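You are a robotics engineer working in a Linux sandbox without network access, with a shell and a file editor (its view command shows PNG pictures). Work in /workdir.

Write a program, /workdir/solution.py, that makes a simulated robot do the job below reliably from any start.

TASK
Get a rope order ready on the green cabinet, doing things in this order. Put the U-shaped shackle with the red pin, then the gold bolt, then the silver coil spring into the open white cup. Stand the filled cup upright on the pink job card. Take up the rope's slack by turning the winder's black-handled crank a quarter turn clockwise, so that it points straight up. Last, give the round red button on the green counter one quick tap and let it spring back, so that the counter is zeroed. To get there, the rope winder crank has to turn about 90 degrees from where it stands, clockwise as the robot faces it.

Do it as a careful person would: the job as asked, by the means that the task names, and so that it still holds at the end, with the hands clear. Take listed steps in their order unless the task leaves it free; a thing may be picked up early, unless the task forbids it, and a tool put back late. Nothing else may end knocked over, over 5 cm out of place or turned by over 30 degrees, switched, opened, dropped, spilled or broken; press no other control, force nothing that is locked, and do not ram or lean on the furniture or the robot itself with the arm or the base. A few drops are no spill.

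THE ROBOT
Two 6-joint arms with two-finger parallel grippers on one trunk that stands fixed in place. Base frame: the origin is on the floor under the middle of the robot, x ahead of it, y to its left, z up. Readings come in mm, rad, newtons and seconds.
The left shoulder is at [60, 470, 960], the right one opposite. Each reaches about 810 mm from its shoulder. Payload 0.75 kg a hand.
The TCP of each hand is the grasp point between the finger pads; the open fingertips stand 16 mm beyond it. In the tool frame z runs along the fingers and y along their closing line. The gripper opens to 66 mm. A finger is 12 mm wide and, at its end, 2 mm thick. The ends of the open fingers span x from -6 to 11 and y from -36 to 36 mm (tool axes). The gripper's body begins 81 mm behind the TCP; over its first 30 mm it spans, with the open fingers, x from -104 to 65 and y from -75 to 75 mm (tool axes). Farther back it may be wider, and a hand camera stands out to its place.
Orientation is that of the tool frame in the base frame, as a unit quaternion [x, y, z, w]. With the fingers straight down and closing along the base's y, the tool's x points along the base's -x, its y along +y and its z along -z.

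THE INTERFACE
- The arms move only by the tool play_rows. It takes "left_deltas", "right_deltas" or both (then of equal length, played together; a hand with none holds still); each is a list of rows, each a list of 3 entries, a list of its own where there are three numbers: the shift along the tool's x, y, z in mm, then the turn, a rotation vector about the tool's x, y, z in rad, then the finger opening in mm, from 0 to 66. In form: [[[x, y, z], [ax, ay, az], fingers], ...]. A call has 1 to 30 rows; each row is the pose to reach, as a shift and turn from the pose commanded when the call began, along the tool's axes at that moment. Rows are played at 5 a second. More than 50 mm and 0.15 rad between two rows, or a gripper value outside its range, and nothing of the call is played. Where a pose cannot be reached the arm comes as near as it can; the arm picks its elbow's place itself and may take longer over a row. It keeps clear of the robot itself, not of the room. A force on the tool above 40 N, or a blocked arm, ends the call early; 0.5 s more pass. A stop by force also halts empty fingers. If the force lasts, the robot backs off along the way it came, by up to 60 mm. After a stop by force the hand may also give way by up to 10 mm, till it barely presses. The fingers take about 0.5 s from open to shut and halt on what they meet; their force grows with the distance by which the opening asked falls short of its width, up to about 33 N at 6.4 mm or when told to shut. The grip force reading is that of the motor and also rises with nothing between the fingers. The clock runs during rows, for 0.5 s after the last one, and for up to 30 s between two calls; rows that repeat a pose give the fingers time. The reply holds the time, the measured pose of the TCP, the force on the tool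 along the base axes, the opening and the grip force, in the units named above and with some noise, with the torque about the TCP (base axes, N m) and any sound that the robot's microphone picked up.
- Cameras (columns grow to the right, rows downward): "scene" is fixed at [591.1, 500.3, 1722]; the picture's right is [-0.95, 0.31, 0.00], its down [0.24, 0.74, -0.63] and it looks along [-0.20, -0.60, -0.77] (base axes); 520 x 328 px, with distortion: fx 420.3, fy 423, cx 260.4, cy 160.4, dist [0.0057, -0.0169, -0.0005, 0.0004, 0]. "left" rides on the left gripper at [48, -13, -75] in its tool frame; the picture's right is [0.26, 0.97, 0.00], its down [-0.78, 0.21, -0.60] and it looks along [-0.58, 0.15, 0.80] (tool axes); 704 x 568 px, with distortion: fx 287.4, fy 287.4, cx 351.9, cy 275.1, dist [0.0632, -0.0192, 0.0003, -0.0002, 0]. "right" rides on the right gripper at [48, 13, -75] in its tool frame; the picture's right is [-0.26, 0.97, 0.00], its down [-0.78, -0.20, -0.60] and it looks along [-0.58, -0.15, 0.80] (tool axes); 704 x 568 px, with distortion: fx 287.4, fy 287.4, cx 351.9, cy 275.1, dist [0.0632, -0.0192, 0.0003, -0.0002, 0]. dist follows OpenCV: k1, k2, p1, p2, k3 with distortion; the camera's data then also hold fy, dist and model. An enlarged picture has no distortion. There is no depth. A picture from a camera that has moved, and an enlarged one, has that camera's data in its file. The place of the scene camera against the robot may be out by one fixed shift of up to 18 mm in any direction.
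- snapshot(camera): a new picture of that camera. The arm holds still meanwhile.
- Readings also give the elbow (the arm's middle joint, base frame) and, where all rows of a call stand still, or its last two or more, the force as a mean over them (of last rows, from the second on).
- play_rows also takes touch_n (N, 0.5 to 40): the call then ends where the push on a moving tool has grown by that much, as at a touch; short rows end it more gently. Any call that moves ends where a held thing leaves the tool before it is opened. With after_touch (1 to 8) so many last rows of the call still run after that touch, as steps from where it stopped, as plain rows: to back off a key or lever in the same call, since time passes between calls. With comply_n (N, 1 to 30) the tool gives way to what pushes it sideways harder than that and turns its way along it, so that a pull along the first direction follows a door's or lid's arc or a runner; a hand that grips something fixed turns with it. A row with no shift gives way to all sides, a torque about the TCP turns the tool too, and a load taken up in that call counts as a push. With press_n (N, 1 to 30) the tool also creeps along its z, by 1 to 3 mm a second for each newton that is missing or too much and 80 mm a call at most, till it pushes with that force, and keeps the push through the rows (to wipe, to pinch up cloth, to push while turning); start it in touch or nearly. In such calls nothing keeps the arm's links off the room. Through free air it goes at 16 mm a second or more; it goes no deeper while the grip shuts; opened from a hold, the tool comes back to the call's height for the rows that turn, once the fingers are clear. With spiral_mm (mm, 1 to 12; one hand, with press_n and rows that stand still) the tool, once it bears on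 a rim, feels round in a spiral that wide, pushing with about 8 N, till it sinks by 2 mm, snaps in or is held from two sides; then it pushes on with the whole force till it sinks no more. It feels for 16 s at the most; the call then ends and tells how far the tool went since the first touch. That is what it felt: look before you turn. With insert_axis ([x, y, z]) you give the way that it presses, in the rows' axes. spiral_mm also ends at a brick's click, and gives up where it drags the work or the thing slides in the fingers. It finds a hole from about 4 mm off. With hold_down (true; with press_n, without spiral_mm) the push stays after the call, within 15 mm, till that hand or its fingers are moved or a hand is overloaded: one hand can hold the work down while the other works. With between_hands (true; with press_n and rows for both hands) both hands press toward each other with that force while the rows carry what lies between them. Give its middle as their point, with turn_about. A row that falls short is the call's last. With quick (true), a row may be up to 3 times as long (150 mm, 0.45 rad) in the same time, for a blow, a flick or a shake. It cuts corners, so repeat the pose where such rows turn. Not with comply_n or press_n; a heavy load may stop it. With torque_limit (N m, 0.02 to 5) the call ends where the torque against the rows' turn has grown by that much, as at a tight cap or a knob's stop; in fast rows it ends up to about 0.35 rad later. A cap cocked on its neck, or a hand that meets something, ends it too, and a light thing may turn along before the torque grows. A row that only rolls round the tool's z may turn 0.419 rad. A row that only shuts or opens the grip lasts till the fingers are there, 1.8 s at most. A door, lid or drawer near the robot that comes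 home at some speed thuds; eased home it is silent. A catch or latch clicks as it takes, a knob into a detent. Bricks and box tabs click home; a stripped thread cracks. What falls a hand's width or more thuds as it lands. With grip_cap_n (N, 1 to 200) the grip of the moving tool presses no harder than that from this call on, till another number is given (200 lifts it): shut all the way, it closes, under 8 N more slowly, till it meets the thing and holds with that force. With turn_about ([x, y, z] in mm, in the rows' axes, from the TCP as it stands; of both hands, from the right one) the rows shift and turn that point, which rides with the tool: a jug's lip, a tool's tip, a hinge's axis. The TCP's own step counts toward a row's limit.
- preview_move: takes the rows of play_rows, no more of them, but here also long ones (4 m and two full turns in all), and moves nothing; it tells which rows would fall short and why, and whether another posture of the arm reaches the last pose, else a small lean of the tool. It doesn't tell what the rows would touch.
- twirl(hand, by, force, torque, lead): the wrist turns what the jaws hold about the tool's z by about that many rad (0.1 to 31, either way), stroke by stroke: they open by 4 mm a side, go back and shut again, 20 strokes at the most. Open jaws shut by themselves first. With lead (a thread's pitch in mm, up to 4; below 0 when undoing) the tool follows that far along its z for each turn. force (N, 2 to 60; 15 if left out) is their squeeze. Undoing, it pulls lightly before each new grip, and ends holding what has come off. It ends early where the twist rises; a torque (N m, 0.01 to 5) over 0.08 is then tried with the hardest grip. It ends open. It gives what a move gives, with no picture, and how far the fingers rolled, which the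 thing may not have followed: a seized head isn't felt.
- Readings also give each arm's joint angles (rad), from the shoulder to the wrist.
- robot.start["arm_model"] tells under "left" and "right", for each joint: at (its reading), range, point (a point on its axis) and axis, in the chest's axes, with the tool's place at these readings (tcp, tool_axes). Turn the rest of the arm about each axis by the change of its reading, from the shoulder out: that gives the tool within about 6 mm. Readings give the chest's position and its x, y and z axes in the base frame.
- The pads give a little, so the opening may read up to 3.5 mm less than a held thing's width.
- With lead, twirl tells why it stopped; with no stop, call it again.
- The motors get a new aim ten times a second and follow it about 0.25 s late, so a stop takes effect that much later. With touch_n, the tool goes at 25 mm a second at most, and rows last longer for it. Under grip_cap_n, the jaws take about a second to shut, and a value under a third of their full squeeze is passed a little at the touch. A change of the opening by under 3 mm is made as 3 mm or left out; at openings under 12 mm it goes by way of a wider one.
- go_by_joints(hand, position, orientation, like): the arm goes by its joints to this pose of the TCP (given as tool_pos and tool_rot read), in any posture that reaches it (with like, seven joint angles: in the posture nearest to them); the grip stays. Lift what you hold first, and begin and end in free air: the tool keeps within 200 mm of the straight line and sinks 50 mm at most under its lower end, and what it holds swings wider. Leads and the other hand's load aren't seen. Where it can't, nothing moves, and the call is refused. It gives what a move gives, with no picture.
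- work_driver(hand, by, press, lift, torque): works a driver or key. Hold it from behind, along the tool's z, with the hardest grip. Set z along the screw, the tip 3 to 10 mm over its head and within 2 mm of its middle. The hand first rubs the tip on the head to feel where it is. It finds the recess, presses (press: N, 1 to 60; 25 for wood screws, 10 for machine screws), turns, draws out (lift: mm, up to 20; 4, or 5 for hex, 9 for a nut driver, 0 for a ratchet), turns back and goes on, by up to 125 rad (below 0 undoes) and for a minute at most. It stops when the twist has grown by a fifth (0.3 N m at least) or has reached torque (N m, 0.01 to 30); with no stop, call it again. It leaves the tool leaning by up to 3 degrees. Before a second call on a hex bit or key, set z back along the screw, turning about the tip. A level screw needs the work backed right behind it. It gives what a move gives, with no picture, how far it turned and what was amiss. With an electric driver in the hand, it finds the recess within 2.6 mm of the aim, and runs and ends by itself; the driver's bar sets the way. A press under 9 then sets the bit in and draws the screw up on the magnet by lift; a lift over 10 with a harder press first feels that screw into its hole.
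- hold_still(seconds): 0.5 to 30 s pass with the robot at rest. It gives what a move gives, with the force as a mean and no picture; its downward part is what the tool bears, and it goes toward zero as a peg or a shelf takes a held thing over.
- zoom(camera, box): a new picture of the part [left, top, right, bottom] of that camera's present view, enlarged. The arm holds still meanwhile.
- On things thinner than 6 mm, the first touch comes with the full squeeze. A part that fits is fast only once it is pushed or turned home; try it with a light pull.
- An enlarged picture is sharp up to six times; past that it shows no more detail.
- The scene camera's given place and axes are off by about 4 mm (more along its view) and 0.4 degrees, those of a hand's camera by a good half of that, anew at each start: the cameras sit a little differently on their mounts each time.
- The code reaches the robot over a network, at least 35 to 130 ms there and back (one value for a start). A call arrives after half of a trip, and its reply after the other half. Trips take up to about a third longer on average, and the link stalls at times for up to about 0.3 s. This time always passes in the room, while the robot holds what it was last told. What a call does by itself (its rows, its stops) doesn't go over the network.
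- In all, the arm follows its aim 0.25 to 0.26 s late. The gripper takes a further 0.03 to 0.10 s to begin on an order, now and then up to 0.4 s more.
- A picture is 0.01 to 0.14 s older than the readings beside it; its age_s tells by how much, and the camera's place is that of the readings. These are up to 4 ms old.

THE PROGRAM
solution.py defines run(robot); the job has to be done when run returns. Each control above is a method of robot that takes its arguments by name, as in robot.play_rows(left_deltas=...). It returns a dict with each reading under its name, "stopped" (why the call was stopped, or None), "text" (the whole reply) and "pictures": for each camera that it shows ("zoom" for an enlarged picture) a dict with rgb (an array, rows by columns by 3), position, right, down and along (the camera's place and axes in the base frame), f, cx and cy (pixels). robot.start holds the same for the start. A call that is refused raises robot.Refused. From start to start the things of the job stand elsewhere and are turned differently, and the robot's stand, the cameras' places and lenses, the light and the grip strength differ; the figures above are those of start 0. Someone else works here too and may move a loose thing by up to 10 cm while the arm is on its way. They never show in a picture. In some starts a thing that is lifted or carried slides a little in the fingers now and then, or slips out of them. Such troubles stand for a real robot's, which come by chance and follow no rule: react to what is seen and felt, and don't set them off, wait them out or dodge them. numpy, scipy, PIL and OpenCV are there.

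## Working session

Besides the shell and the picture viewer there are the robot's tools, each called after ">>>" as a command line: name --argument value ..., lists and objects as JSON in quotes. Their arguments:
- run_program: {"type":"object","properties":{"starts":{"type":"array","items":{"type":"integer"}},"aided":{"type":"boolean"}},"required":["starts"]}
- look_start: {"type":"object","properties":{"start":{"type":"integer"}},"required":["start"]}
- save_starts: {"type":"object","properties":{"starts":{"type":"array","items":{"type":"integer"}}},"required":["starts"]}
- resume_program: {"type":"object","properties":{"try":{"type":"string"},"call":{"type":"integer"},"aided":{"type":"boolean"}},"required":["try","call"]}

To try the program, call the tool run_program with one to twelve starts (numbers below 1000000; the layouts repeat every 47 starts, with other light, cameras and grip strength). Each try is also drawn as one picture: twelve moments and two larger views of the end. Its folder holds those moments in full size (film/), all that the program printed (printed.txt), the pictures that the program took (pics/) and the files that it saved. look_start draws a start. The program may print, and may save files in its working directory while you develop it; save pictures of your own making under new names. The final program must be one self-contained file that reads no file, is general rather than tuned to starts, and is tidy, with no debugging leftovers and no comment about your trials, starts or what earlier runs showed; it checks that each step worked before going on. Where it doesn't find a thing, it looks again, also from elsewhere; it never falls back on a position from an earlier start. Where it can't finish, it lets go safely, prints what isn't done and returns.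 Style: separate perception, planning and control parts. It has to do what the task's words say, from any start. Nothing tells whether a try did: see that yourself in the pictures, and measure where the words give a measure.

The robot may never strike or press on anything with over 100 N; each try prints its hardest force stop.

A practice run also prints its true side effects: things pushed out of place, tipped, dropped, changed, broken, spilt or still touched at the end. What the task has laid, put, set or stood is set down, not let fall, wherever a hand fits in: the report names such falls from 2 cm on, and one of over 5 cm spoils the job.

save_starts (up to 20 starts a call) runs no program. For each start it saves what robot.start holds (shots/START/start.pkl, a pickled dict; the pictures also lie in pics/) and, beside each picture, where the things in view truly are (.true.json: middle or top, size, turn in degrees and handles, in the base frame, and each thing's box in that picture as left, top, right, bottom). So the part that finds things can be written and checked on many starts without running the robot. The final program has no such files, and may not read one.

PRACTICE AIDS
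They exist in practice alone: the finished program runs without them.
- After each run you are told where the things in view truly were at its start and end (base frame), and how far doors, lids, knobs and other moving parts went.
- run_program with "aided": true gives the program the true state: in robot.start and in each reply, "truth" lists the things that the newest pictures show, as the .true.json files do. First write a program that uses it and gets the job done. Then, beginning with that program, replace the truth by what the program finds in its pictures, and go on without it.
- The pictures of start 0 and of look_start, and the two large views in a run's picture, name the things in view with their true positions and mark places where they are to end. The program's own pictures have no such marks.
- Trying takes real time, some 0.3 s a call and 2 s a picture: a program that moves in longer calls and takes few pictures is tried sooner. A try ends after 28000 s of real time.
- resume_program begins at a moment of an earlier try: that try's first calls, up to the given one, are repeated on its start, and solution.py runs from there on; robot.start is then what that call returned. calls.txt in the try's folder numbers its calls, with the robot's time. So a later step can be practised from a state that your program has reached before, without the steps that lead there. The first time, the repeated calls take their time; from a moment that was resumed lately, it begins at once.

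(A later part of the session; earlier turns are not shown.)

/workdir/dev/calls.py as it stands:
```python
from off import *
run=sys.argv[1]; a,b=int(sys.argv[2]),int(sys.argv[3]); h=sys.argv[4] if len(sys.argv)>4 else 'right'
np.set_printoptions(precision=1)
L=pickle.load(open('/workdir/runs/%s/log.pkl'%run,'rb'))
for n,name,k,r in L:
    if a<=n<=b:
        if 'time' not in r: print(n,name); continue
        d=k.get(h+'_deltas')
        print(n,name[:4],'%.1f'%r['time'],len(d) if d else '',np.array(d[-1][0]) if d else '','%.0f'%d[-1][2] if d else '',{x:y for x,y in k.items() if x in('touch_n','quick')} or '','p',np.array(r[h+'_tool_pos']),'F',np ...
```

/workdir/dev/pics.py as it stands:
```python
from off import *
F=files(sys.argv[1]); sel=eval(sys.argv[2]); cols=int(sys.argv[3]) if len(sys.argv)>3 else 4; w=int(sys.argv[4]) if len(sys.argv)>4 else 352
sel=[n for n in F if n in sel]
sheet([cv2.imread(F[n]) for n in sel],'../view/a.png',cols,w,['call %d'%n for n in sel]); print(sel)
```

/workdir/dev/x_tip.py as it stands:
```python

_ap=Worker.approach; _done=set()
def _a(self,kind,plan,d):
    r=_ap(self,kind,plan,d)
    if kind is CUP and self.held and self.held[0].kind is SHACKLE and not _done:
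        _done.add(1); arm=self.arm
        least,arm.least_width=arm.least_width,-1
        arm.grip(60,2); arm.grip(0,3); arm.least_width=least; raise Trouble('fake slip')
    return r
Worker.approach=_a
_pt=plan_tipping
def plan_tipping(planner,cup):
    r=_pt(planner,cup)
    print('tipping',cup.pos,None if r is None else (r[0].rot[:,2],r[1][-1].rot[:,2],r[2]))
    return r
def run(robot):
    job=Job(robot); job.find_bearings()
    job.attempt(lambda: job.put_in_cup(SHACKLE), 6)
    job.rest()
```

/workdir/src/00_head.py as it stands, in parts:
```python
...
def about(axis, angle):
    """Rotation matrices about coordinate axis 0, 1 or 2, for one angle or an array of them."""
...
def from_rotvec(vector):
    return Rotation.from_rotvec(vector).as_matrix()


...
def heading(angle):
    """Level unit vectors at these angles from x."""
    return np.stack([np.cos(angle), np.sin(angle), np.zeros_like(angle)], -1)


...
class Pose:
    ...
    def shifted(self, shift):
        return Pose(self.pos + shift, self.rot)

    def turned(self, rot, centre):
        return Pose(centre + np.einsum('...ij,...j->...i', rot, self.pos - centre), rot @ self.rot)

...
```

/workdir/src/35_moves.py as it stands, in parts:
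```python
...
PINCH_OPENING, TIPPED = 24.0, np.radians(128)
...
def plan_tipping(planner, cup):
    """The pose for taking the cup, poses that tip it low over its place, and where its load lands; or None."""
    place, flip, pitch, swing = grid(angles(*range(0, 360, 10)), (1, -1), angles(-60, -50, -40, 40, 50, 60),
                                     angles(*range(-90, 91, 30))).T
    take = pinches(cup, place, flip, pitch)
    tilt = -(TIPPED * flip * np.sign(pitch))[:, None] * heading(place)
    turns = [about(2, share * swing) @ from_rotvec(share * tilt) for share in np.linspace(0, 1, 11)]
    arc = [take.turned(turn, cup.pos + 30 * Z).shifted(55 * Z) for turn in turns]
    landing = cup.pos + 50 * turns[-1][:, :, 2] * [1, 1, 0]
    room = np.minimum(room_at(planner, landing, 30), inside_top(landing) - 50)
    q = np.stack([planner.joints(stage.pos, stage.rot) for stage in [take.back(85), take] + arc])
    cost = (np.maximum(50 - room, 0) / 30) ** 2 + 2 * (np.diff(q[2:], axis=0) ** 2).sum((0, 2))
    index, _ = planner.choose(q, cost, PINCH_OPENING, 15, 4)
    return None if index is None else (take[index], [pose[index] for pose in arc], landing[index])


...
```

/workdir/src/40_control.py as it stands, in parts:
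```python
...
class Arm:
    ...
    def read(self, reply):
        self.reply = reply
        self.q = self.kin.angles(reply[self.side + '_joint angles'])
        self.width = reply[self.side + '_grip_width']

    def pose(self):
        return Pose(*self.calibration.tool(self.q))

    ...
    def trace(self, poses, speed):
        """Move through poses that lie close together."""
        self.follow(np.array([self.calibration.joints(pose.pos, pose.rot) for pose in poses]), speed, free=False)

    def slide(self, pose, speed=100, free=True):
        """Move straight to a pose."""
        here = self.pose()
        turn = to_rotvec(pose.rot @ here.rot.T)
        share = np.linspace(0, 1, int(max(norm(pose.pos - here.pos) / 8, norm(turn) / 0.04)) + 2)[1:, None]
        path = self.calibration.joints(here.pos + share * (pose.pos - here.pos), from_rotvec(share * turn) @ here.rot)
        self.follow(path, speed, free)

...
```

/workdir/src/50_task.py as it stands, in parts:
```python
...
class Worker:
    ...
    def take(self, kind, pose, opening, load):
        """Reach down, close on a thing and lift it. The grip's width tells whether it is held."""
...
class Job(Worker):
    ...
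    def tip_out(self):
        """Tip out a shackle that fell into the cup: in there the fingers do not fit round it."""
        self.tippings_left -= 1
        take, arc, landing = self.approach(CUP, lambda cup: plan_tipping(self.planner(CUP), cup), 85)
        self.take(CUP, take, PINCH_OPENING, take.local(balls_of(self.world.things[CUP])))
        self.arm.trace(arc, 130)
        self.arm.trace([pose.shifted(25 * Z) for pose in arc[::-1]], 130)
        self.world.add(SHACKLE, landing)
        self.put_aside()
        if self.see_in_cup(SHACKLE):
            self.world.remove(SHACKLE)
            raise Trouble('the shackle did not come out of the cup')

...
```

View /workdir/runs/034_start35/film.png

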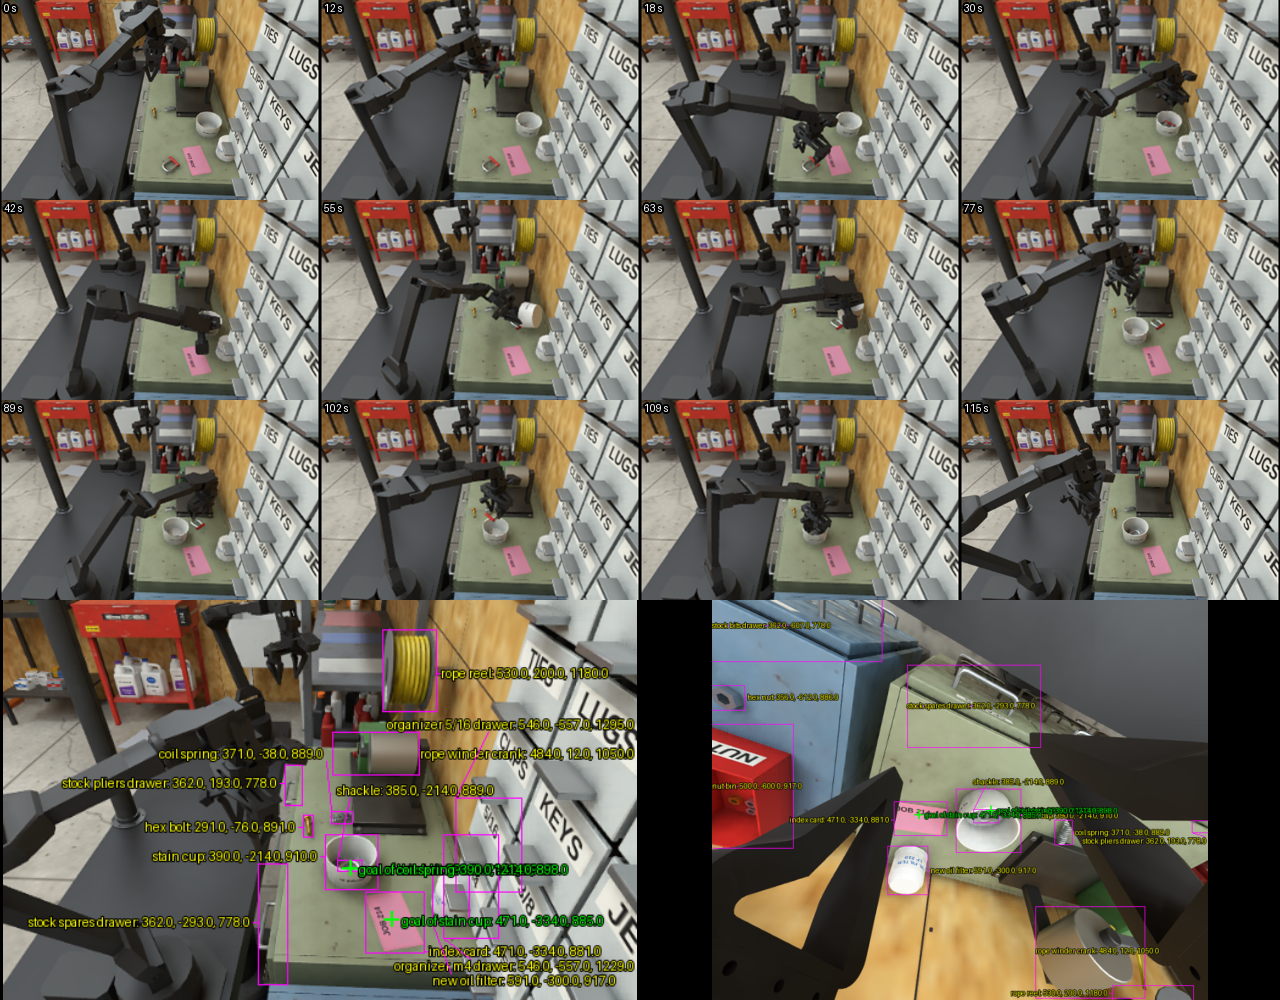

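```bash
cd /workdir/dev; W=50 python3 calls.py 034_start35 24 81 | cut -c1-125; python3 pics.py 034_start35 "range(26,82)" 4 352
```

```text
24 snapshot
25 play 28.9 2 [0. 0. 0.] 60  p [ 535.7 -166.  1013.3] F [-23.  -15.8 -10.4] w 60.4 q3 0.73 
26 play 30.3 3 [0. 0. 0.] 0  p [ 535.9 -165.6 1009.9] F [-18.  -12.5  -7.9] w 0.0 q3 0.74 
27 play 31.3 2 [ 43.2  -6.3 -53.4] 66  p [ 495.8 -191.7 1043.7] F [17.4 12.3  7.3] w 66.0 q3 1.16 
28 play 32.1 1 [0. 0. 0.] 66  p [ 494.8 -192.6 1042.7] F [18.4 12.1  7. ] w 66.0 q3 1.17 
29 snapshot
30 play 37.1 19 [ 55.  -20.8  55. ] 66  p [ 476.7 -233.3  977. ] F [17.6  3.9 -0.5] w 66.0 q3 1.70 
31 play 37.9 1 [0. 0. 0.] 66  p [ 476.9 -233.6  976.7] F [17.   2.9 -1.7] w 66.0 q3 1.70 
32 snapshot
33 play 40.0 4 [-1.   7.4 43.6] 24  p [ 483.  -205.6  960.1] F [-13.8  -4.9   1.5] w 24.0 q3 1.68 
34 play 41.0 2 [ -7.5 -11.3  23.6] 24  p [ 478.8 -190.1  942.8] F [ 3.8 -0.7  5.9] w 24.0 q3 1.69 
35 play 42.2 3 [ 21.6   8.3 -19.1] 24  p [ 480.3 -190.1  948.2] F [-1.6  0.7 -9.1] w 24.0 q3 1.68 
36 play 43.2 2 [-15.2  -2.6  12.1] 24  p [ 481.8 -190.2  947.6] F [-16.2  -3.2  -0.3] w 24.0 q3 1.67 
37 play 44.2 2 [ 1.8  0.6 18. ] 24  p [ 482.9 -178.   937.4] F [-14.3  -5.5   1.2] w 24.0 q3 1.67 
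38 play 45.4 3 [-6.7 -8.6 19.7] 24  p [ 482.5 -164.9  929.8] F [ 4.2 -0.3 10.4] w 24.4 q3 1.67 
39 play 46.8 3 [0. 0. 0.] 0  p [ 482.1 -163.7  930. ] F [ 6.6 -0.8 10.6] w 8.0 q3 1.67 
40 play 48.4 5 [ 41.2   9.3 -36.8] 0  p [ 481.3 -163.8  950.3] F [ -1.2   0.1 -10.2] w 6.8 q3 1.62 
41 play 55.1 30 [-13.4   6.2 -17.4] 0  p [ 491.2 -187.2  964.1] F [ 8.3 13.2 -3. ] w 6.4 q3 1.55 
42 play 56.3 3 [17.  -2.4 12. ] 0  p [ 494.7 -189.9  957.1] F [3.  2.1 2.9] w 6.4 q3 1.68 
43 play 62.9 30 [-60.8  14.2 -32.1] 0  p [ 483.6 -166.3 1004.7] F [19.8 10.1  3.1] w 6.4 q3 1.30 
44 play 64.3 4 [-0.4 -1.   3. ] 0  p [ 481.9 -165.5 1002.6] F [17.9  7.2 -0.5] w 6.4 q3 1.54 
45 play 66.7 9 [ -72.4 -153.   -15.8] 0  p [ 330.9 -224.1  951.8] F [13.7  4.7 -2.5] w 6.4 q3 2.23 
46 play 68.0 3 [-15.2  -2.1  13.4] 0  p [ 331.  -224.1  941.6] F [2.3 0.6 5.6] w 6.4 q3 2.25 
47 play 69.2 3 [-11.8  -1.1  12.7] 0  p [ 334.8 -222.8  932.8] F [-2.9 -5.8 14.2] w 6.4 q3 2.26 
48 play 71.0 2 [0. 0. 0.] 24  p [ 334.8 -222.6  933.1] F [-3.7  0.7  0.1] w 24.4 q3 2.26 
49 play 72.4 4 [  6.7   3.8 -69. ] 24  p [ 334.8 -267.5  962.6] F [-0.6  2.1 -9.6] w 24.4 q3 2.24 
50 play 76.8 19 [125.2  24.4 -64.7] 66  p [ 344.4 -233.9 1108. ] F [ -8.5  -8.5 -10.4] w 66.0 q3 1.48 
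51 play 77.6 1 [0. 0. 0.] 66  p [ 344.6 -234.  1109. ] F [-8.6 -8.4 -9.9] w 66.0 q3 1.48 
52 snapshot
53 play 79.3 3 [-41.7 -10.7  66.1] 66  p [ 389.7 -212.8 1050.9] F [-12.8  -9.6  -8.8] w 66.0 q3 1.35 
54 play 80.1 1 [0. 0. 0.] 66  p [ 390.2 -212.8 1050.2] F [-12.5  -9.7  -8.4] w 66.0 q3 1.35 
55 snapshot
56 play 82.2 5 [-19.1 -15.7   1.4] 66  p [ 414.8 -210.3 1049.3] F [-10.   -6.1  -3.7] w 66.0 q3 1.24 
57 play 83.0 1 [0. 0. 0.] 66  p [ 415.2 -210.1 1049.2] F [-2.6  0.2  0.8] w 66.0 q3 1.24 
58 snapshot
59 play 86.3 10 [-99.5 -37.1  96.9] 66  p [ 493.1 -141.8  954.8] F [-21.9 -15.2  -4.7] w 66.0 q3 0.79 
60 play 87.1 1 [0. 0. 0.] 66  p [ 494.6 -141.   954.1] F [-24.1 -15.9  -6.6] w 66.0 q3 0.78 
61 snapshot
62 play 88.8 2 [ -6.6   3.8 -10. ] 66  p [ 491.1 -140.5  947.1] F [26.7 15.9  4.5] w 66.0 q3 0.85 
63 play 90.0 3 [ 2.8  2.4 45.6] 66  p [ 487.2 -135.7  924. ] F [5.5 3.6 5.5] w 66.0 q3 0.91 
64 play 90.8 1 [ 4.4 -2.2 -5.8] 66  p [ 489.2 -137.5  922.1] F [-19.4 -13.1  -3.4] w 66.0 q3 0.90 
65 play 92.0 3 [ -3.6  -1.  -26.8] 66  p [ 492.4 -137.   928.5] F [-3.1 -2.9 -9. ] w 66.0 q3 0.88 
66 play 93.3 3 [ 0.4  3.9 44.5] 66  p [ 490.4 -134.8  912.7] F [5.3 3.7 6.6] w 66.0 q3 0.92 
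67 play 94.9 4 [-4.6  0.4 -6.1] 66  p [ 486.4 -133.9  895.8] F [24.2 17.3  1.2] w 66.0 q3 0.98 
68 play 96.3 3 [0. 0. 0.] 0  p [ 486.7 -133.8  896.4] F [15.4  9.2 -0.3] w 46.4 q3 0.98 
69 play 97.9 5 [  3.1  -2.6 -49.3] 0  p [ 491.2 -140.6  936.6] F [-1.2 -1.8 -9.4] w 46.4 q3 0.87 
70 play 102.0 16 [-20.1 122.3 -64.8] 0  p [ 390.8 -210.4 1014.6] F [15.4 10.7  3.9] w 46.4 q3 1.54 
71 play 102.8 1 [0. 0. 0.] 0  p [ 390.6 -210.5 1014.6] F [13.9 10.2  2.6] w 46.4 q3 1.54 
72 snapshot
73 play 104.7 3 [ 2.1  1.9 55.6] 0  p [ 394.2 -207.8  972.3] F [1.4 2.4 5.7] w 46.4 q3 1.63 
74 play 105.9 3 [ 5.   1.6 43.3] 0  p [ 392.5 -208.7  928.9] F [2.8 2.1 5.3] w 46.4 q3 1.73 
75 play 106.9 2 [ 1.1  0.6 16. ] 0  p [ 393.1 -208.   912.7] F [2.2 2.3 5.6] w 46.4 q3 1.75 
76 play 109.1 2 [0. 0. 0.] 51  p [ 393.3 -208.3  912.6] F [-2.1 -2.9  0.1] w 51.2 q3 1.75 
77 play 110.5 4 [ -9.   -1.4 -77.2] 51  p [ 393.  -207.2  973.9] F [-0.2  0.2 -8.7] w 51.2 q3 1.63 
78 play 111.7 3 [ -0.3  -1.3 -40.2] 66  p [ 389.  -210.8 1011.8] F [-0.5  0.3 -9.1] w 66.0 q3 1.55 
79 play 112.5 1 [0. 0. 0.] 66  p [ 388.9 -210.6 1013. ] F [-0.1 -0.3 -9.4] w 66.0 q3 1.55 
80 snapshot
81 play 114.9 7 [ 207.5   -4.6 -113.1] 66  p [ 218.6 -343.9 1108.7] F [5.5 6.5 6.1] w 66.0 q3 1.89 
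[29, 32, 52, 55, 58, 61, 72, 80]
```

View /workdir/view/a.png

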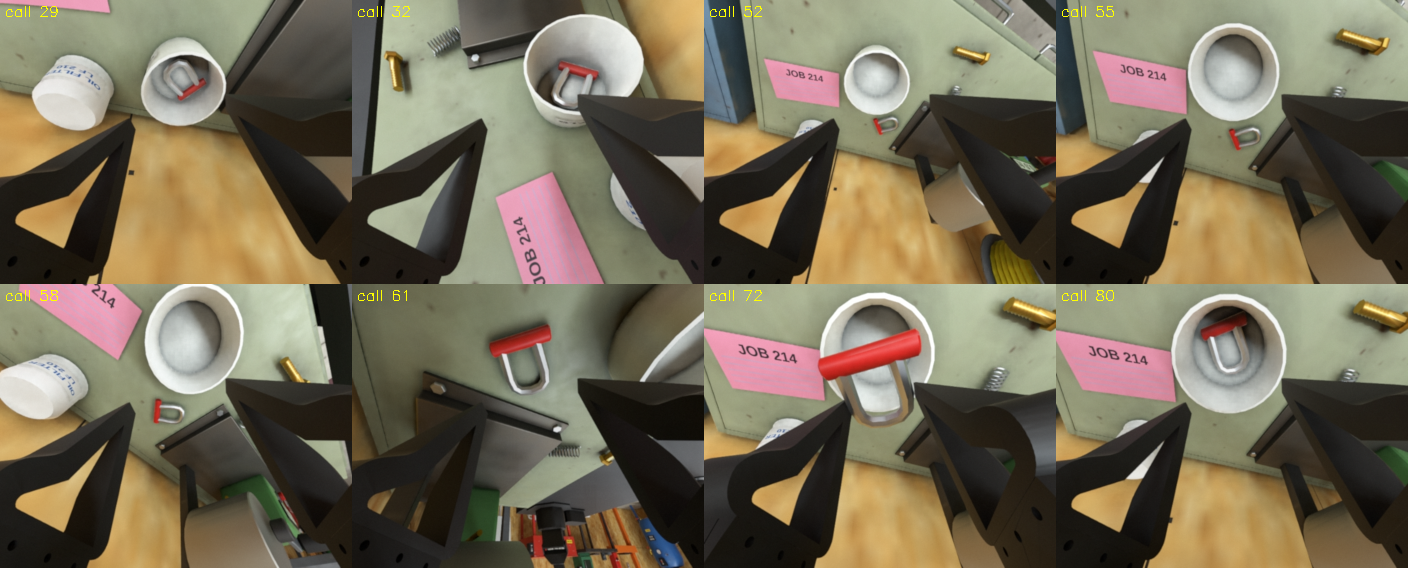

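```bash
cd /workdir; cat > solution.py <<'E'
def run(robot):
    robot.hold_still(seconds=0.5)
E
```

```text
(no output)
```

>>> resume_program --try "034_start35" --call 29

```text
start 35: the program ran to its end; ended at 33 s after 1 calls; force stops 0; side effects: shackle was dropped, not set down; shackle was let fall 11 cm into its place; picture: runs/035_start35/film.png
truly, at the start (base frame, mm): shackle middle [367.0, -365.0, 885.0], turned -137.0 degrees; stain cup middle [537.0, -170.0, 910.0], turned -3.0 degrees; hex bolt middle [291.0, -76.0, 891.0], turned -81.0 degrees; coil spring middle [371.0, -38.0, 889.0], turned -157.0 degrees; index card middle [471.0, -334.0, 881.0], turned 103.0 degrees; rope winder crank middle [484.0, 12.0, 1050.0], turned to 90.0 degrees (shut 0.0, open 360.0); counter reset button middle [411.0, 195.0, 935.0], slid to -0.0 (shut 0.0, open 6.0); rope reel middle [530.0, 200.0, 1180.0], turned to 55.8 degrees (shut 0.0, open 360.0); stock pliers drawer middle [362.0, 193.0, 778.0], slid to 0.0 (shut 0.0, open 288.0); new oil filter middle [591.0, -300.0, 917.0], turned -90.0 degrees; stock drivers drawer middle [362.0, -50.0, 778.0], slid to 0.0 (shut 0.0, open 288.0); stock spares drawer middle [362.0, -293.0, 778.0], slid to 0.0 (shut 0.0, open 288.0); organizer m4 drawer middle [546.0, -557.0, 1229.0], slid to -0.0 (shut 0.0, open 116.0)
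truly, at the end (base frame, mm): shackle middle [539.0, -160.0, 889.0], turned -125.0 degrees; stain cup middle [538.0, -165.0, 910.0], turned -2.0 degrees; hex bolt middle [291.0, -76.0, 891.0], turned -81.0 degrees; coil spring middle [371.0, -38.0, 889.0], turned -157.0 degrees; index card middle [471.0, -334.0, 881.0], turned 103.0 degrees; rope winder crank middle [484.0, 12.0, 1050.0], turned to 90.0 degrees (shut 0.0, open 360.0); counter reset button middle [411.0, 195.0, 935.0], slid to -0.0 (shut 0.0, open 6.0); new oil filter middle [591.0, -300.0, 917.0], turned -90.0 degrees; stock spares drawer middle [362.0, -293.0, 778.0], slid to 0.0 (shut 0.0, open 288.0); stock drivers drawer middle [362.0, -50.0, 778.0], slid to 0.0 (shut 0.0, open 288.0); rope reel middle [530.0, 200.0, 1180.0], turned to 55.8 degrees (shut 0.0, open 360.0); stock pliers drawer middle [362.0, 193.0, 778.0], slid to 0.0 (shut 0.0, open 288.0); organizer m4 drawer middle [546.0, -557.0, 1229.0], slid to -0.0 (shut 0.0, open 116.0); stock brushes drawer middle [362.0, -293.0, 641.0], slid to 0.0 (shut 0.0, open 288.0); organizer 5/16 drawer middle [546.0, -557.0, 1295.0], slid to 0.0 (shut 0.0, open 116.0); stock sprockets drawer middle [362.0, -50.0, 641.0], slid to 0.0 (shut 0.0, open 288.0)
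truly, parts that move: rope winder crank turns from 0 (shut) to 360 (open) degrees: 90 at the start, 90 to 90 on the way, 90 at the end; counter reset button slides from 0 (shut) to 6 (open) mm: -0 at the start, -0 to -0 on the way, -0 at the end; rope reel turns from 0 (shut) to 360 (open) degrees: 55.8 at the start, 55.8 to 55.8 on the way, 55.8 at the end; stock pliers drawer slides from 0 (shut) to 288 (open) mm: 0 at the start, 0 to 0 on the way, 0 at the end; stock drivers drawer slides from 0 (shut) to 288 (open) mm: 0 at the start, 0 to 0 on the way, 0 at the end; stock spares drawer slides from 0 (shut) to 288 (open) mm: 0 at the start, 0 to 0 on the way, 0 at the end; organizer m4 drawer slides from 0 (shut) to 116 (open) mm: -0 at the start, -0 to -0 on the way, -0 at the end; organizer 5/16 drawer slides from 0 (shut) to 116 (open) mm: 0 at the start, 0 to 0 on the way, 0 at the end
```

>>> resume_program --try "034_start35" --call 50

```text
start 35: the program ran to its end; ended at 78 s after 1 calls; force stops 0; side effects: none; picture: runs/036_start35/film.png
truly, at the start (base frame, mm): shackle middle [367.0, -365.0, 885.0], turned -137.0 degrees; stain cup middle [537.0, -170.0, 910.0], turned -3.0 degrees; hex bolt middle [291.0, -76.0, 891.0], turned -81.0 degrees; coil spring middle [371.0, -38.0, 889.0], turned -157.0 degrees; index card middle [471.0, -334.0, 881.0], turned 103.0 degrees; rope winder crank middle [484.0, 12.0, 1050.0], turned to 90.0 degrees (shut 0.0, open 360.0); counter reset button middle [411.0, 195.0, 935.0], slid to -0.0 (shut 0.0, open 6.0); rope reel middle [530.0, 200.0, 1180.0], turned to 55.8 degrees (shut 0.0, open 360.0); stock pliers drawer middle [362.0, 193.0, 778.0], slid to 0.0 (shut 0.0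, open 288.0); new oil filter middle [591.0, -300.0, 917.0], turned -90.0 degrees; stock drivers drawer middle [362.0, -50.0, 778.0], slid to 0.0 (shut 0.0, open 288.0); stock spares drawer middle [362.0, -293.0, 778.0], slid to 0.0 (shut 0.0, open 288.0); organizer m4 drawer middle [546.0, -557.0, 1229.0], slid to -0.0 (shut 0.0, open 116.0)
truly, at the end (base frame, mm): shackle middle [492.0, -139.0, 885.0], turned 132.0 degrees; stain cup middle [391.0, -214.0, 910.0], turned 5.0 degrees; hex bolt middle [291.0, -76.0, 891.0], turned -81.0 degrees; coil spring middle [371.0, -38.0, 889.0], turned -157.0 degrees; index card middle [471.0, -334.0, 881.0], turned 103.0 degrees; rope winder crank middle [484.0, 12.0, 1050.0], turned to 90.0 degrees (shut 0.0, open 360.0); counter reset button middle [411.0, 195.0, 935.0], slid to -0.0 (shut 0.0, open 6.0); new oil filter middle [591.0, -300.0, 917.0], turned -90.0 degrees; stock spares drawer middle [362.0, -293.0, 778.0], slid to 0.0 (shut 0.0, open 288.0); rope reel middle [530.0, 200.0, 1180.0], turned to 55.8 degrees (shut 0.0, open 360.0); stock drivers drawer middle [362.0, -50.0, 778.0], slid to 0.0 (shut 0.0, open 288.0); stock pliers drawer middle [362.0, 193.0, 778.0], slid to 0.0 (shut 0.0, open 288.0); organizer m4 drawer middle [546.0, -557.0, 1229.0], slid to -0.0 (shut 0.0, open 116.0); organizer 5/16 drawer middle [546.0, -557.0, 1295.0], slid to 0.0 (shut 0.0, open 116.0)
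truly, parts that move: rope winder crank turns from 0 (shut) to 360 (open) degrees: 90 at the start, 90 to 90 on the way, 90 at the end; counter reset button slides from 0 (shut) to 6 (open) mm: -0 at the start, -0 to -0 on the way, -0 at the end; rope reel turns from 0 (shut) to 360 (open) degrees: 55.8 at the start, 55.8 to 55.8 on the way, 55.8 at the end; stock pliers drawer slides from 0 (shut) to 288 (open) mm: 0 at the start, 0 to 0 on the way, 0 at the end; stock drivers drawer slides from 0 (shut) to 288 (open) mm: 0 at the start, 0 to 0 on the way, 0 at the end; stock spares drawer slides from 0 (shut) to 288 (open) mm: 0 at the start, 0 to 0 on the way, 0 at the end; organizer m4 drawer slides from 0 (shut) to 116 (open) mm: -0 at the start, -0 to -0 on the way, -0 at the end; stock brushes drawer slides from 0 (shut) to 288 (open) mm: 0 at the start, 0 to 0 on the way, 0 at the end
```

>>> resume_program --try "034_start35" --call 71

```text
start 35: the program ran to its end; ended at 104 s after 1 calls; force stops 0; side effects: shackle is still touched; shackle was dropped, not set down; shackle was let fall 9 cm into its place; picture: runs/037_start35/film.png
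truly, at the start (base frame, mm): shackle middle [367.0, -365.0, 885.0], turned -137.0 degrees; stain cup middle [537.0, -170.0, 910.0], turned -3.0 degrees; hex bolt middle [291.0, -76.0, 891.0], turned -81.0 degrees; coil spring middle [371.0, -38.0, 889.0], turned -157.0 degrees; index card middle [471.0, -334.0, 881.0], turned 103.0 degrees; rope winder crank middle [484.0, 12.0, 1050.0], turned to 90.0 degrees (shut 0.0, open 360.0); counter reset button middle [411.0, 195.0, 935.0], slid to -0.0 (shut 0.0, open 6.0); rope reel middle [530.0, 200.0, 1180.0], turned to 55.8 degrees (shut 0.0, open 360.0); stock pliers drawer middle [362.0, 193.0, 778.0], slid to 0.0 (shut 0.0, open 288.0); new oil filter middle [591.0, -300.0, 917.0], turned -90.0 degrees; stock drivers drawer middle [362.0, -50.0, 778.0], slid to 0.0 (shut 0.0, open 288.0); stock spares drawer middle [362.0, -293.0, 778.0], slid to 0.0 (shut 0.0, open 288.0); organizer m4 drawer middle [546.0, -557.0, 1229.0], slid to -0.0 (shut 0.0, open 116.0)
truly, at the end (base frame, mm): shackle middle [384.0, -216.0, 1002.0], turned 39.0 degrees; stain cup middle [391.0, -214.0, 910.0], turned 5.0 degrees; hex bolt middle [291.0, -76.0, 891.0], turned -81.0 degrees; coil spring middle [371.0, -38.0, 889.0], turned -157.0 degrees; index card middle [471.0, -334.0, 881.0], turned 103.0 degrees; rope winder crank middle [484.0, 12.0, 1050.0], turned to 90.0 degrees (shut 0.0, open 360.0); counter reset button middle [411.0, 195.0, 935.0], slid to -0.0 (shut 0.0, open 6.0); new oil filter middle [591.0, -300.0, 917.0], turned -90.0 degrees; stock spares drawer middle [362.0, -293.0, 778.0], slid to 0.0 (shut 0.0, open 288.0); stock drivers drawer middle [362.0, -50.0, 778.0], slid to 0.0 (shut 0.0, open 288.0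); rope reel middle [530.0, 200.0, 1180.0], turned to 55.8 degrees (shut 0.0, open 360.0); stock brushes drawer middle [362.0, -293.0, 641.0], slid to 0.0 (shut 0.0, open 288.0); stock pliers drawer middle [362.0, 193.0, 778.0], slid to 0.0 (shut 0.0, open 288.0); stock sprockets drawer middle [362.0, -50.0, 641.0], slid to 0.0 (shut 0.0, open 288.0); organizer m4 drawer middle [546.0, -557.0, 1229.0], slid to -0.0 (shut 0.0, open 116.0)
truly, parts that move: rope winder crank turns from 0 (shut) to 360 (open) degrees: 90 at the start, 90 to 90 on the way, 90 at the end; counter reset button slides from 0 (shut) to 6 (open) mm: -0 at the start, -0 to -0 on the way, -0 at the end; rope reel turns from 0 (shut) to 360 (open) degrees: 55.8 at the start, 55.8 to 55.8 on the way, 55.8 at the end; stock pliers drawer slides from 0 (shut) to 288 (open) mm: 0 at the start, 0 to 0 on the way, 0 at the end; stock drivers drawer slides from 0 (shut) to 288 (open) mm: 0 at the start, 0 to 0 on the way, 0 at the end; stock spares drawer slides from 0 (shut) to 288 (open) mm: 0 at the start, 0 to 0 on the way, 0 at the end; organizer m4 drawer slides from 0 (shut) to 116 (open) mm: -0 at the start, -0 to -0 on the way, -0 at the end; organizer 5/16 drawer slides from 0 (shut) to 116 (open) mm: 0 at the start, 0 to 0 on the way, 0 at the end
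```

```bash
cd /workdir; python3 - <<'E'
def sub(f,a,b):
    s=open(f).read(); assert s.count(a)==1,(f,a,s.count(a)); open(f,'w').write(s.replace(a,b))
f='src/35_moves.py'
sub(f,'''    tilt = -(TIPPED * flip * np.sign(pitch))[:, None] * heading(place)
    turns = [about(2, share * swing) @ from_rotvec(share * tilt) for share in np.linspace(0, 1, 11)]
    arc = [take.turned(turn, cup.pos + 30 * Z).shifted(55 * Z) for turn in turns]
    landing = cup.pos + 50 * turns[-1][:, :, 2] * [1, 1, 0]
''','''    axis, arc = -(flip * np.sign(pitch))[:, None] * heading(place), []
    for tilt in np.linspace(0, TIPPED, 11):
        turn = about(2, swing * tilt / TIPPED) @ from_rotvec(tilt * axis)
        lowest = max(50 * np.sin(tilt) + 30 * np.cos(tilt), 55 * np.sin(tilt) - 30 * np.cos(tilt))
        arc.append(take.turned(turn, cup.pos + 30 * Z).shifted((lowest - 30 + 8) * Z))
    landing = cup.pos + 30 * turn[:, :, 2] * [1, 1, 0]
''')
f='src/50_task.py'
sub(f,'''        self.arm.trace([pose.shifted(25 * Z) for pose in arc[::-1]], 130)
''','''        self.arm.slide(arc[-1].shifted(45 * Z), 30, free=False)
        self.arm.trace([pose.shifted(45 * Z) for pose in arc[::-1]], 130)
''')
E
dev/build.sh dev/x_tip.py
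```

```text
(no output)
```

>>> run_program --starts '[35,36]'

```text
start 35: the program ran to its end; ended at 37 s after 30 calls; force stops 0; side effects: shackle was dropped, not set down; shackle was let fall 11 cm into its place; picture: runs/038_start35/film.png
truly, at the start (base frame, mm): shackle middle [367.0, -365.0, 885.0], turned -137.0 degrees; stain cup middle [537.0, -170.0, 910.0], turned -3.0 degrees; hex bolt middle [291.0, -76.0, 891.0], turned -81.0 degrees; coil spring middle [371.0, -38.0, 889.0], turned -157.0 degrees; index card middle [471.0, -334.0, 881.0], turned 103.0 degrees; rope winder crank middle [484.0, 12.0, 1050.0], turned to 90.0 degrees (shut 0.0, open 360.0); counter reset button middle [411.0, 195.0, 935.0], slid to -0.0 (shut 0.0, open 6.0); rope reel middle [530.0, 200.0, 1180.0], turned to 55.8 degrees (shut 0.0, open 360.0); stock pliers drawer middle [362.0, 193.0, 778.0], slid to 0.0 (shut 0.0, open 288.0); new oil filter middle [591.0, -300.0, 917.0], turned -90.0 degrees; stock drivers drawer middle [362.0, -50.0, 778.0], slid to 0.0 (shut 0.0, open 288.0); stock spares drawer middle [362.0, -293.0, 778.0], slid to 0.0 (shut 0.0, open 288.0); organizer m4 drawer middle [546.0, -557.0, 1229.0], slid to -0.0 (shut 0.0, open 116.0)
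truly, at the end (base frame, mm): shackle middle [541.0, -162.0, 889.0], turned -145.0 degrees; stain cup middle [537.0, -165.0, 910.0], turned -3.0 degrees; hex bolt middle [291.0, -76.0, 891.0], turned -81.0 degrees; coil spring middle [371.0, -38.0, 889.0], turned -157.0 degrees; index card middle [471.0, -334.0, 881.0], turned 103.0 degrees; rope winder crank middle [484.0, 12.0, 1050.0], turned to 90.0 degrees (shut 0.0, open 360.0); counter reset button middle [411.0, 195.0, 935.0], slid to -0.0 (shut 0.0, open 6.0); rope reel middle [530.0, 200.0, 1180.0], turned to 55.8 degrees (shut 0.0, open 360.0); stock spares drawer middle [362.0, -293.0, 778.0], slid to 0.0 (shut 0.0, open 288.0); hex nut middle [356.0, -612.0, 886.0], turned -81.0 degrees; stock pliers drawer middle [362.0, 193.0, 778.0], slid to 0.0 (shut 0.0, open 288.0); organizer m4 drawer middle [546.0, -557.0, 1229.0], slid to -0.0 (shut 0.0, open 116.0); new oil filter middle [591.0, -300.0, 917.0], turned -90.0 degrees; nut bin middle [500.0, -600.0, 917.0], turned -90.0 degrees; organizer 5/16 drawer middle [546.0, -557.0, 1295.0], slid to 0.0 (shut 0.0, open 116.0); stock bits drawer middle [362.0, -607.0, 778.0], slid to 0.0 (shut 0.0, open 288.0)
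truly, parts that move: rope winder crank turns from 0 (shut) to 360 (open) degrees: 90 at the start, 90 to 90 on the way, 90 at the end; counter reset button slides from 0 (shut) to 6 (open) mm: -0 at the start, -0 to -0 on the way, -0 at the end; rope reel turns from 0 (shut) to 360 (open) degrees: 55.8 at the start, 55.8 to 55.8 on the way, 55.8 at the end; stock pliers drawer slides from 0 (shut) to 288 (open) mm: 0 at the start, 0 to 0 on the way, 0 at the end; stock drivers drawer slides from 0 (shut) to 288 (open) mm: 0 at the start, 0 to 0 on the way, 0 at the end; stock spares drawer slides from 0 (shut) to 288 (open) mm: 0 at the start, 0 to 0 on the way, 0 at the end; organizer m4 drawer slides from 0 (shut) to 116 (open) mm: -0 at the start, -0 to -0 on the way, -0 at the end; organizer 5/16 drawer slides from 0 (shut) to 116 (open) mm: 0 at the start, 0 to 0 on the way, 0 at the end
   [call 25: heard: thud]
Trouble: fake slip
tipping [ 118.5 -174.5  880. ] None
Trouble: the cup is out of reach
tipping [ 118.5 -174.5  880. ] None
Trouble: the cup is out of reach
tipping [ 118.5 -174.5  880. ] None
Trouble: the cup is out of reach
The shackle is in the cup, but it fell in and was not laid down.

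start 36: the program ran to its end; ended at 169 s after 125 calls; force stops 0; side effects: shackle was dropped, not set down; shackle was let fall 10 cm into its place; picture: runs/038_start36/film.png
truly, at the start (base frame, mm): shackle middle [407.0, -276.0, 885.0], turned -56.0 degrees; stain cup middle [511.0, -84.0, 910.0], turned -104.0 degrees; hex bolt middle [441.0, -178.0, 891.0], turned 176.0 degrees; coil spring middle [396.0, 95.0, 889.0], turned 65.0 degrees; index card middle [530.0, -235.0, 881.0], turned 90.0 degrees; rope winder crank middle [584.0, 112.0, 1050.0], turned to 90.0 degrees (shut 0.0, open 360.0); counter reset button middle [511.0, 295.0, 935.0], slid to -0.0 (shut 0.0, open 6.0); hex nut middle [420.0, -550.0, 886.0], turned -108.0 degrees; hex nut middle [456.0, -512.0, 886.0], turned -81.0 degrees; hex nut middle [460.0, -578.0, 886.0], turned -70.0 degrees; organizer m4 drawer middle [646.0, -457.0, 1229.0], slid to -0.0 (shut 0.0, open 116.0); organizer m5 drawer middle [646.0, -538.0, 1229.0], slid to 0.0 (shut 0.0, open 116.0); organizer 5/16 drawer middle [646.0, -457.0, 1295.0], slid to 0.0 (shut 0.0, open 116.0); organizer m6 drawer middle [646.0, -619.0, 1229.0], slid to 0.0 (shut 0.0, open 116.0); nut bin middle [600.0, -500.0, 917.0], turned -90.0 degrees; rope reel middle [630.0, 300.0, 1180.0], turned to 55.8 degrees (shut 0.0, open 360.0)
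truly, at the end (base frame, mm): shackle middle [423.0, -262.0, 889.0], turned -152.0 degrees; stain cup middle [420.0, -263.0, 910.0], turned -109.0 degrees; hex bolt middle [441.0, -178.0, 891.0], turned 176.0 degrees; coil spring middle [396.0, 95.0, 889.0], turned 65.0 degrees; index card middle [530.0, -235.0, 881.0], turned 90.0 degrees; rope winder crank middle [584.0, 112.0, 1050.0], turned to 90.0 degrees (shut 0.0, open 360.0); counter reset button middle [511.0, 295.0, 935.0], slid to -0.0 (shut 0.0, open 6.0); carburetor middle [417.0, -248.0, 763.0], turned -84.0 degrees; hex nut middle [456.0, -512.0, 886.0], turned -81.0 degrees; rope reel middle [630.0, 300.0, 1180.0], turned to 55.8 degrees (shut 0.0, open 360.0); stock spares drawer middle [462.0, -193.0, 778.0], slid to 0.0 (shut 0.0, open 288.0); hex nut middle [420.0, -550.0, 886.0], turned -108.0 degrees; new oil filter middle [650.0, -235.0, 917.0], turned -90.0 degrees; stock pliers drawer middle [462.0, 293.0, 778.0], slid to 0.0 (shut 0.0, open 288.0); organizer m4 drawer middle [646.0, -457.0, 1229.0], slid to -0.0 (shut 0.0, open 116.0); hex nut middle [460.0, -578.0, 886.0], turned -70.0 degrees
truly, parts that move: rope winder crank turns from 0 (shut) to 360 (open) degrees: 90 at the start, 90 to 90 on the way, 90 at the end; counter reset button slides from 0 (shut) to 6 (open) mm: -0 at the start, -0 to -0 on the way, -0 at the end; organizer m4 drawer slides from 0 (shut) to 116 (open) mm: -0 at the start, -0 to -0 on the way, -0 at the end; organizer m5 drawer slides from 0 (shut) to 116 (open) mm: 0 at the start, 0 to 0 on the way, 0 at the end; organizer 5/16 drawer slides from 0 (shut) to 116 (open) mm: 0 at the start, 0 to 0 on the way, 0 at the end; organizer m6 drawer slides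 from 0 (shut) to 116 (open) mm: 0 at the start, 0 to 0 on the way, 0 at the end; rope reel turns from 0 (shut) to 360 (open) degrees: 55.8 at the start, 55.8 to 55.8 on the way, 55.8 at the end; stock spares drawer slides from 0 (shut) to 288 (open) mm: 0 at the start, 0 to 0 on the way, 0 at the end
Trouble: fake slip
tipping [ -84.5 -173.5  880. ] (array([-0.5,  0.5, -0.8]), array([ 0.8, -0.6, -0. ]), array([-102.6, -158.3,  880. ]))
tipping [ -84.  -173.5  880. ] (array([-0.5,  0.5, -0.8]), array([ 0.8, -0.6, -0. ]), array([-102.1, -158.3,  880. ]))
tipping [ -84.  -173.5  880. ] (array([-0.5,  0.5, -0.8]), array([ 0.8, -0.6, -0. ]), array([-102.1, -158.3,  880. ]))
```

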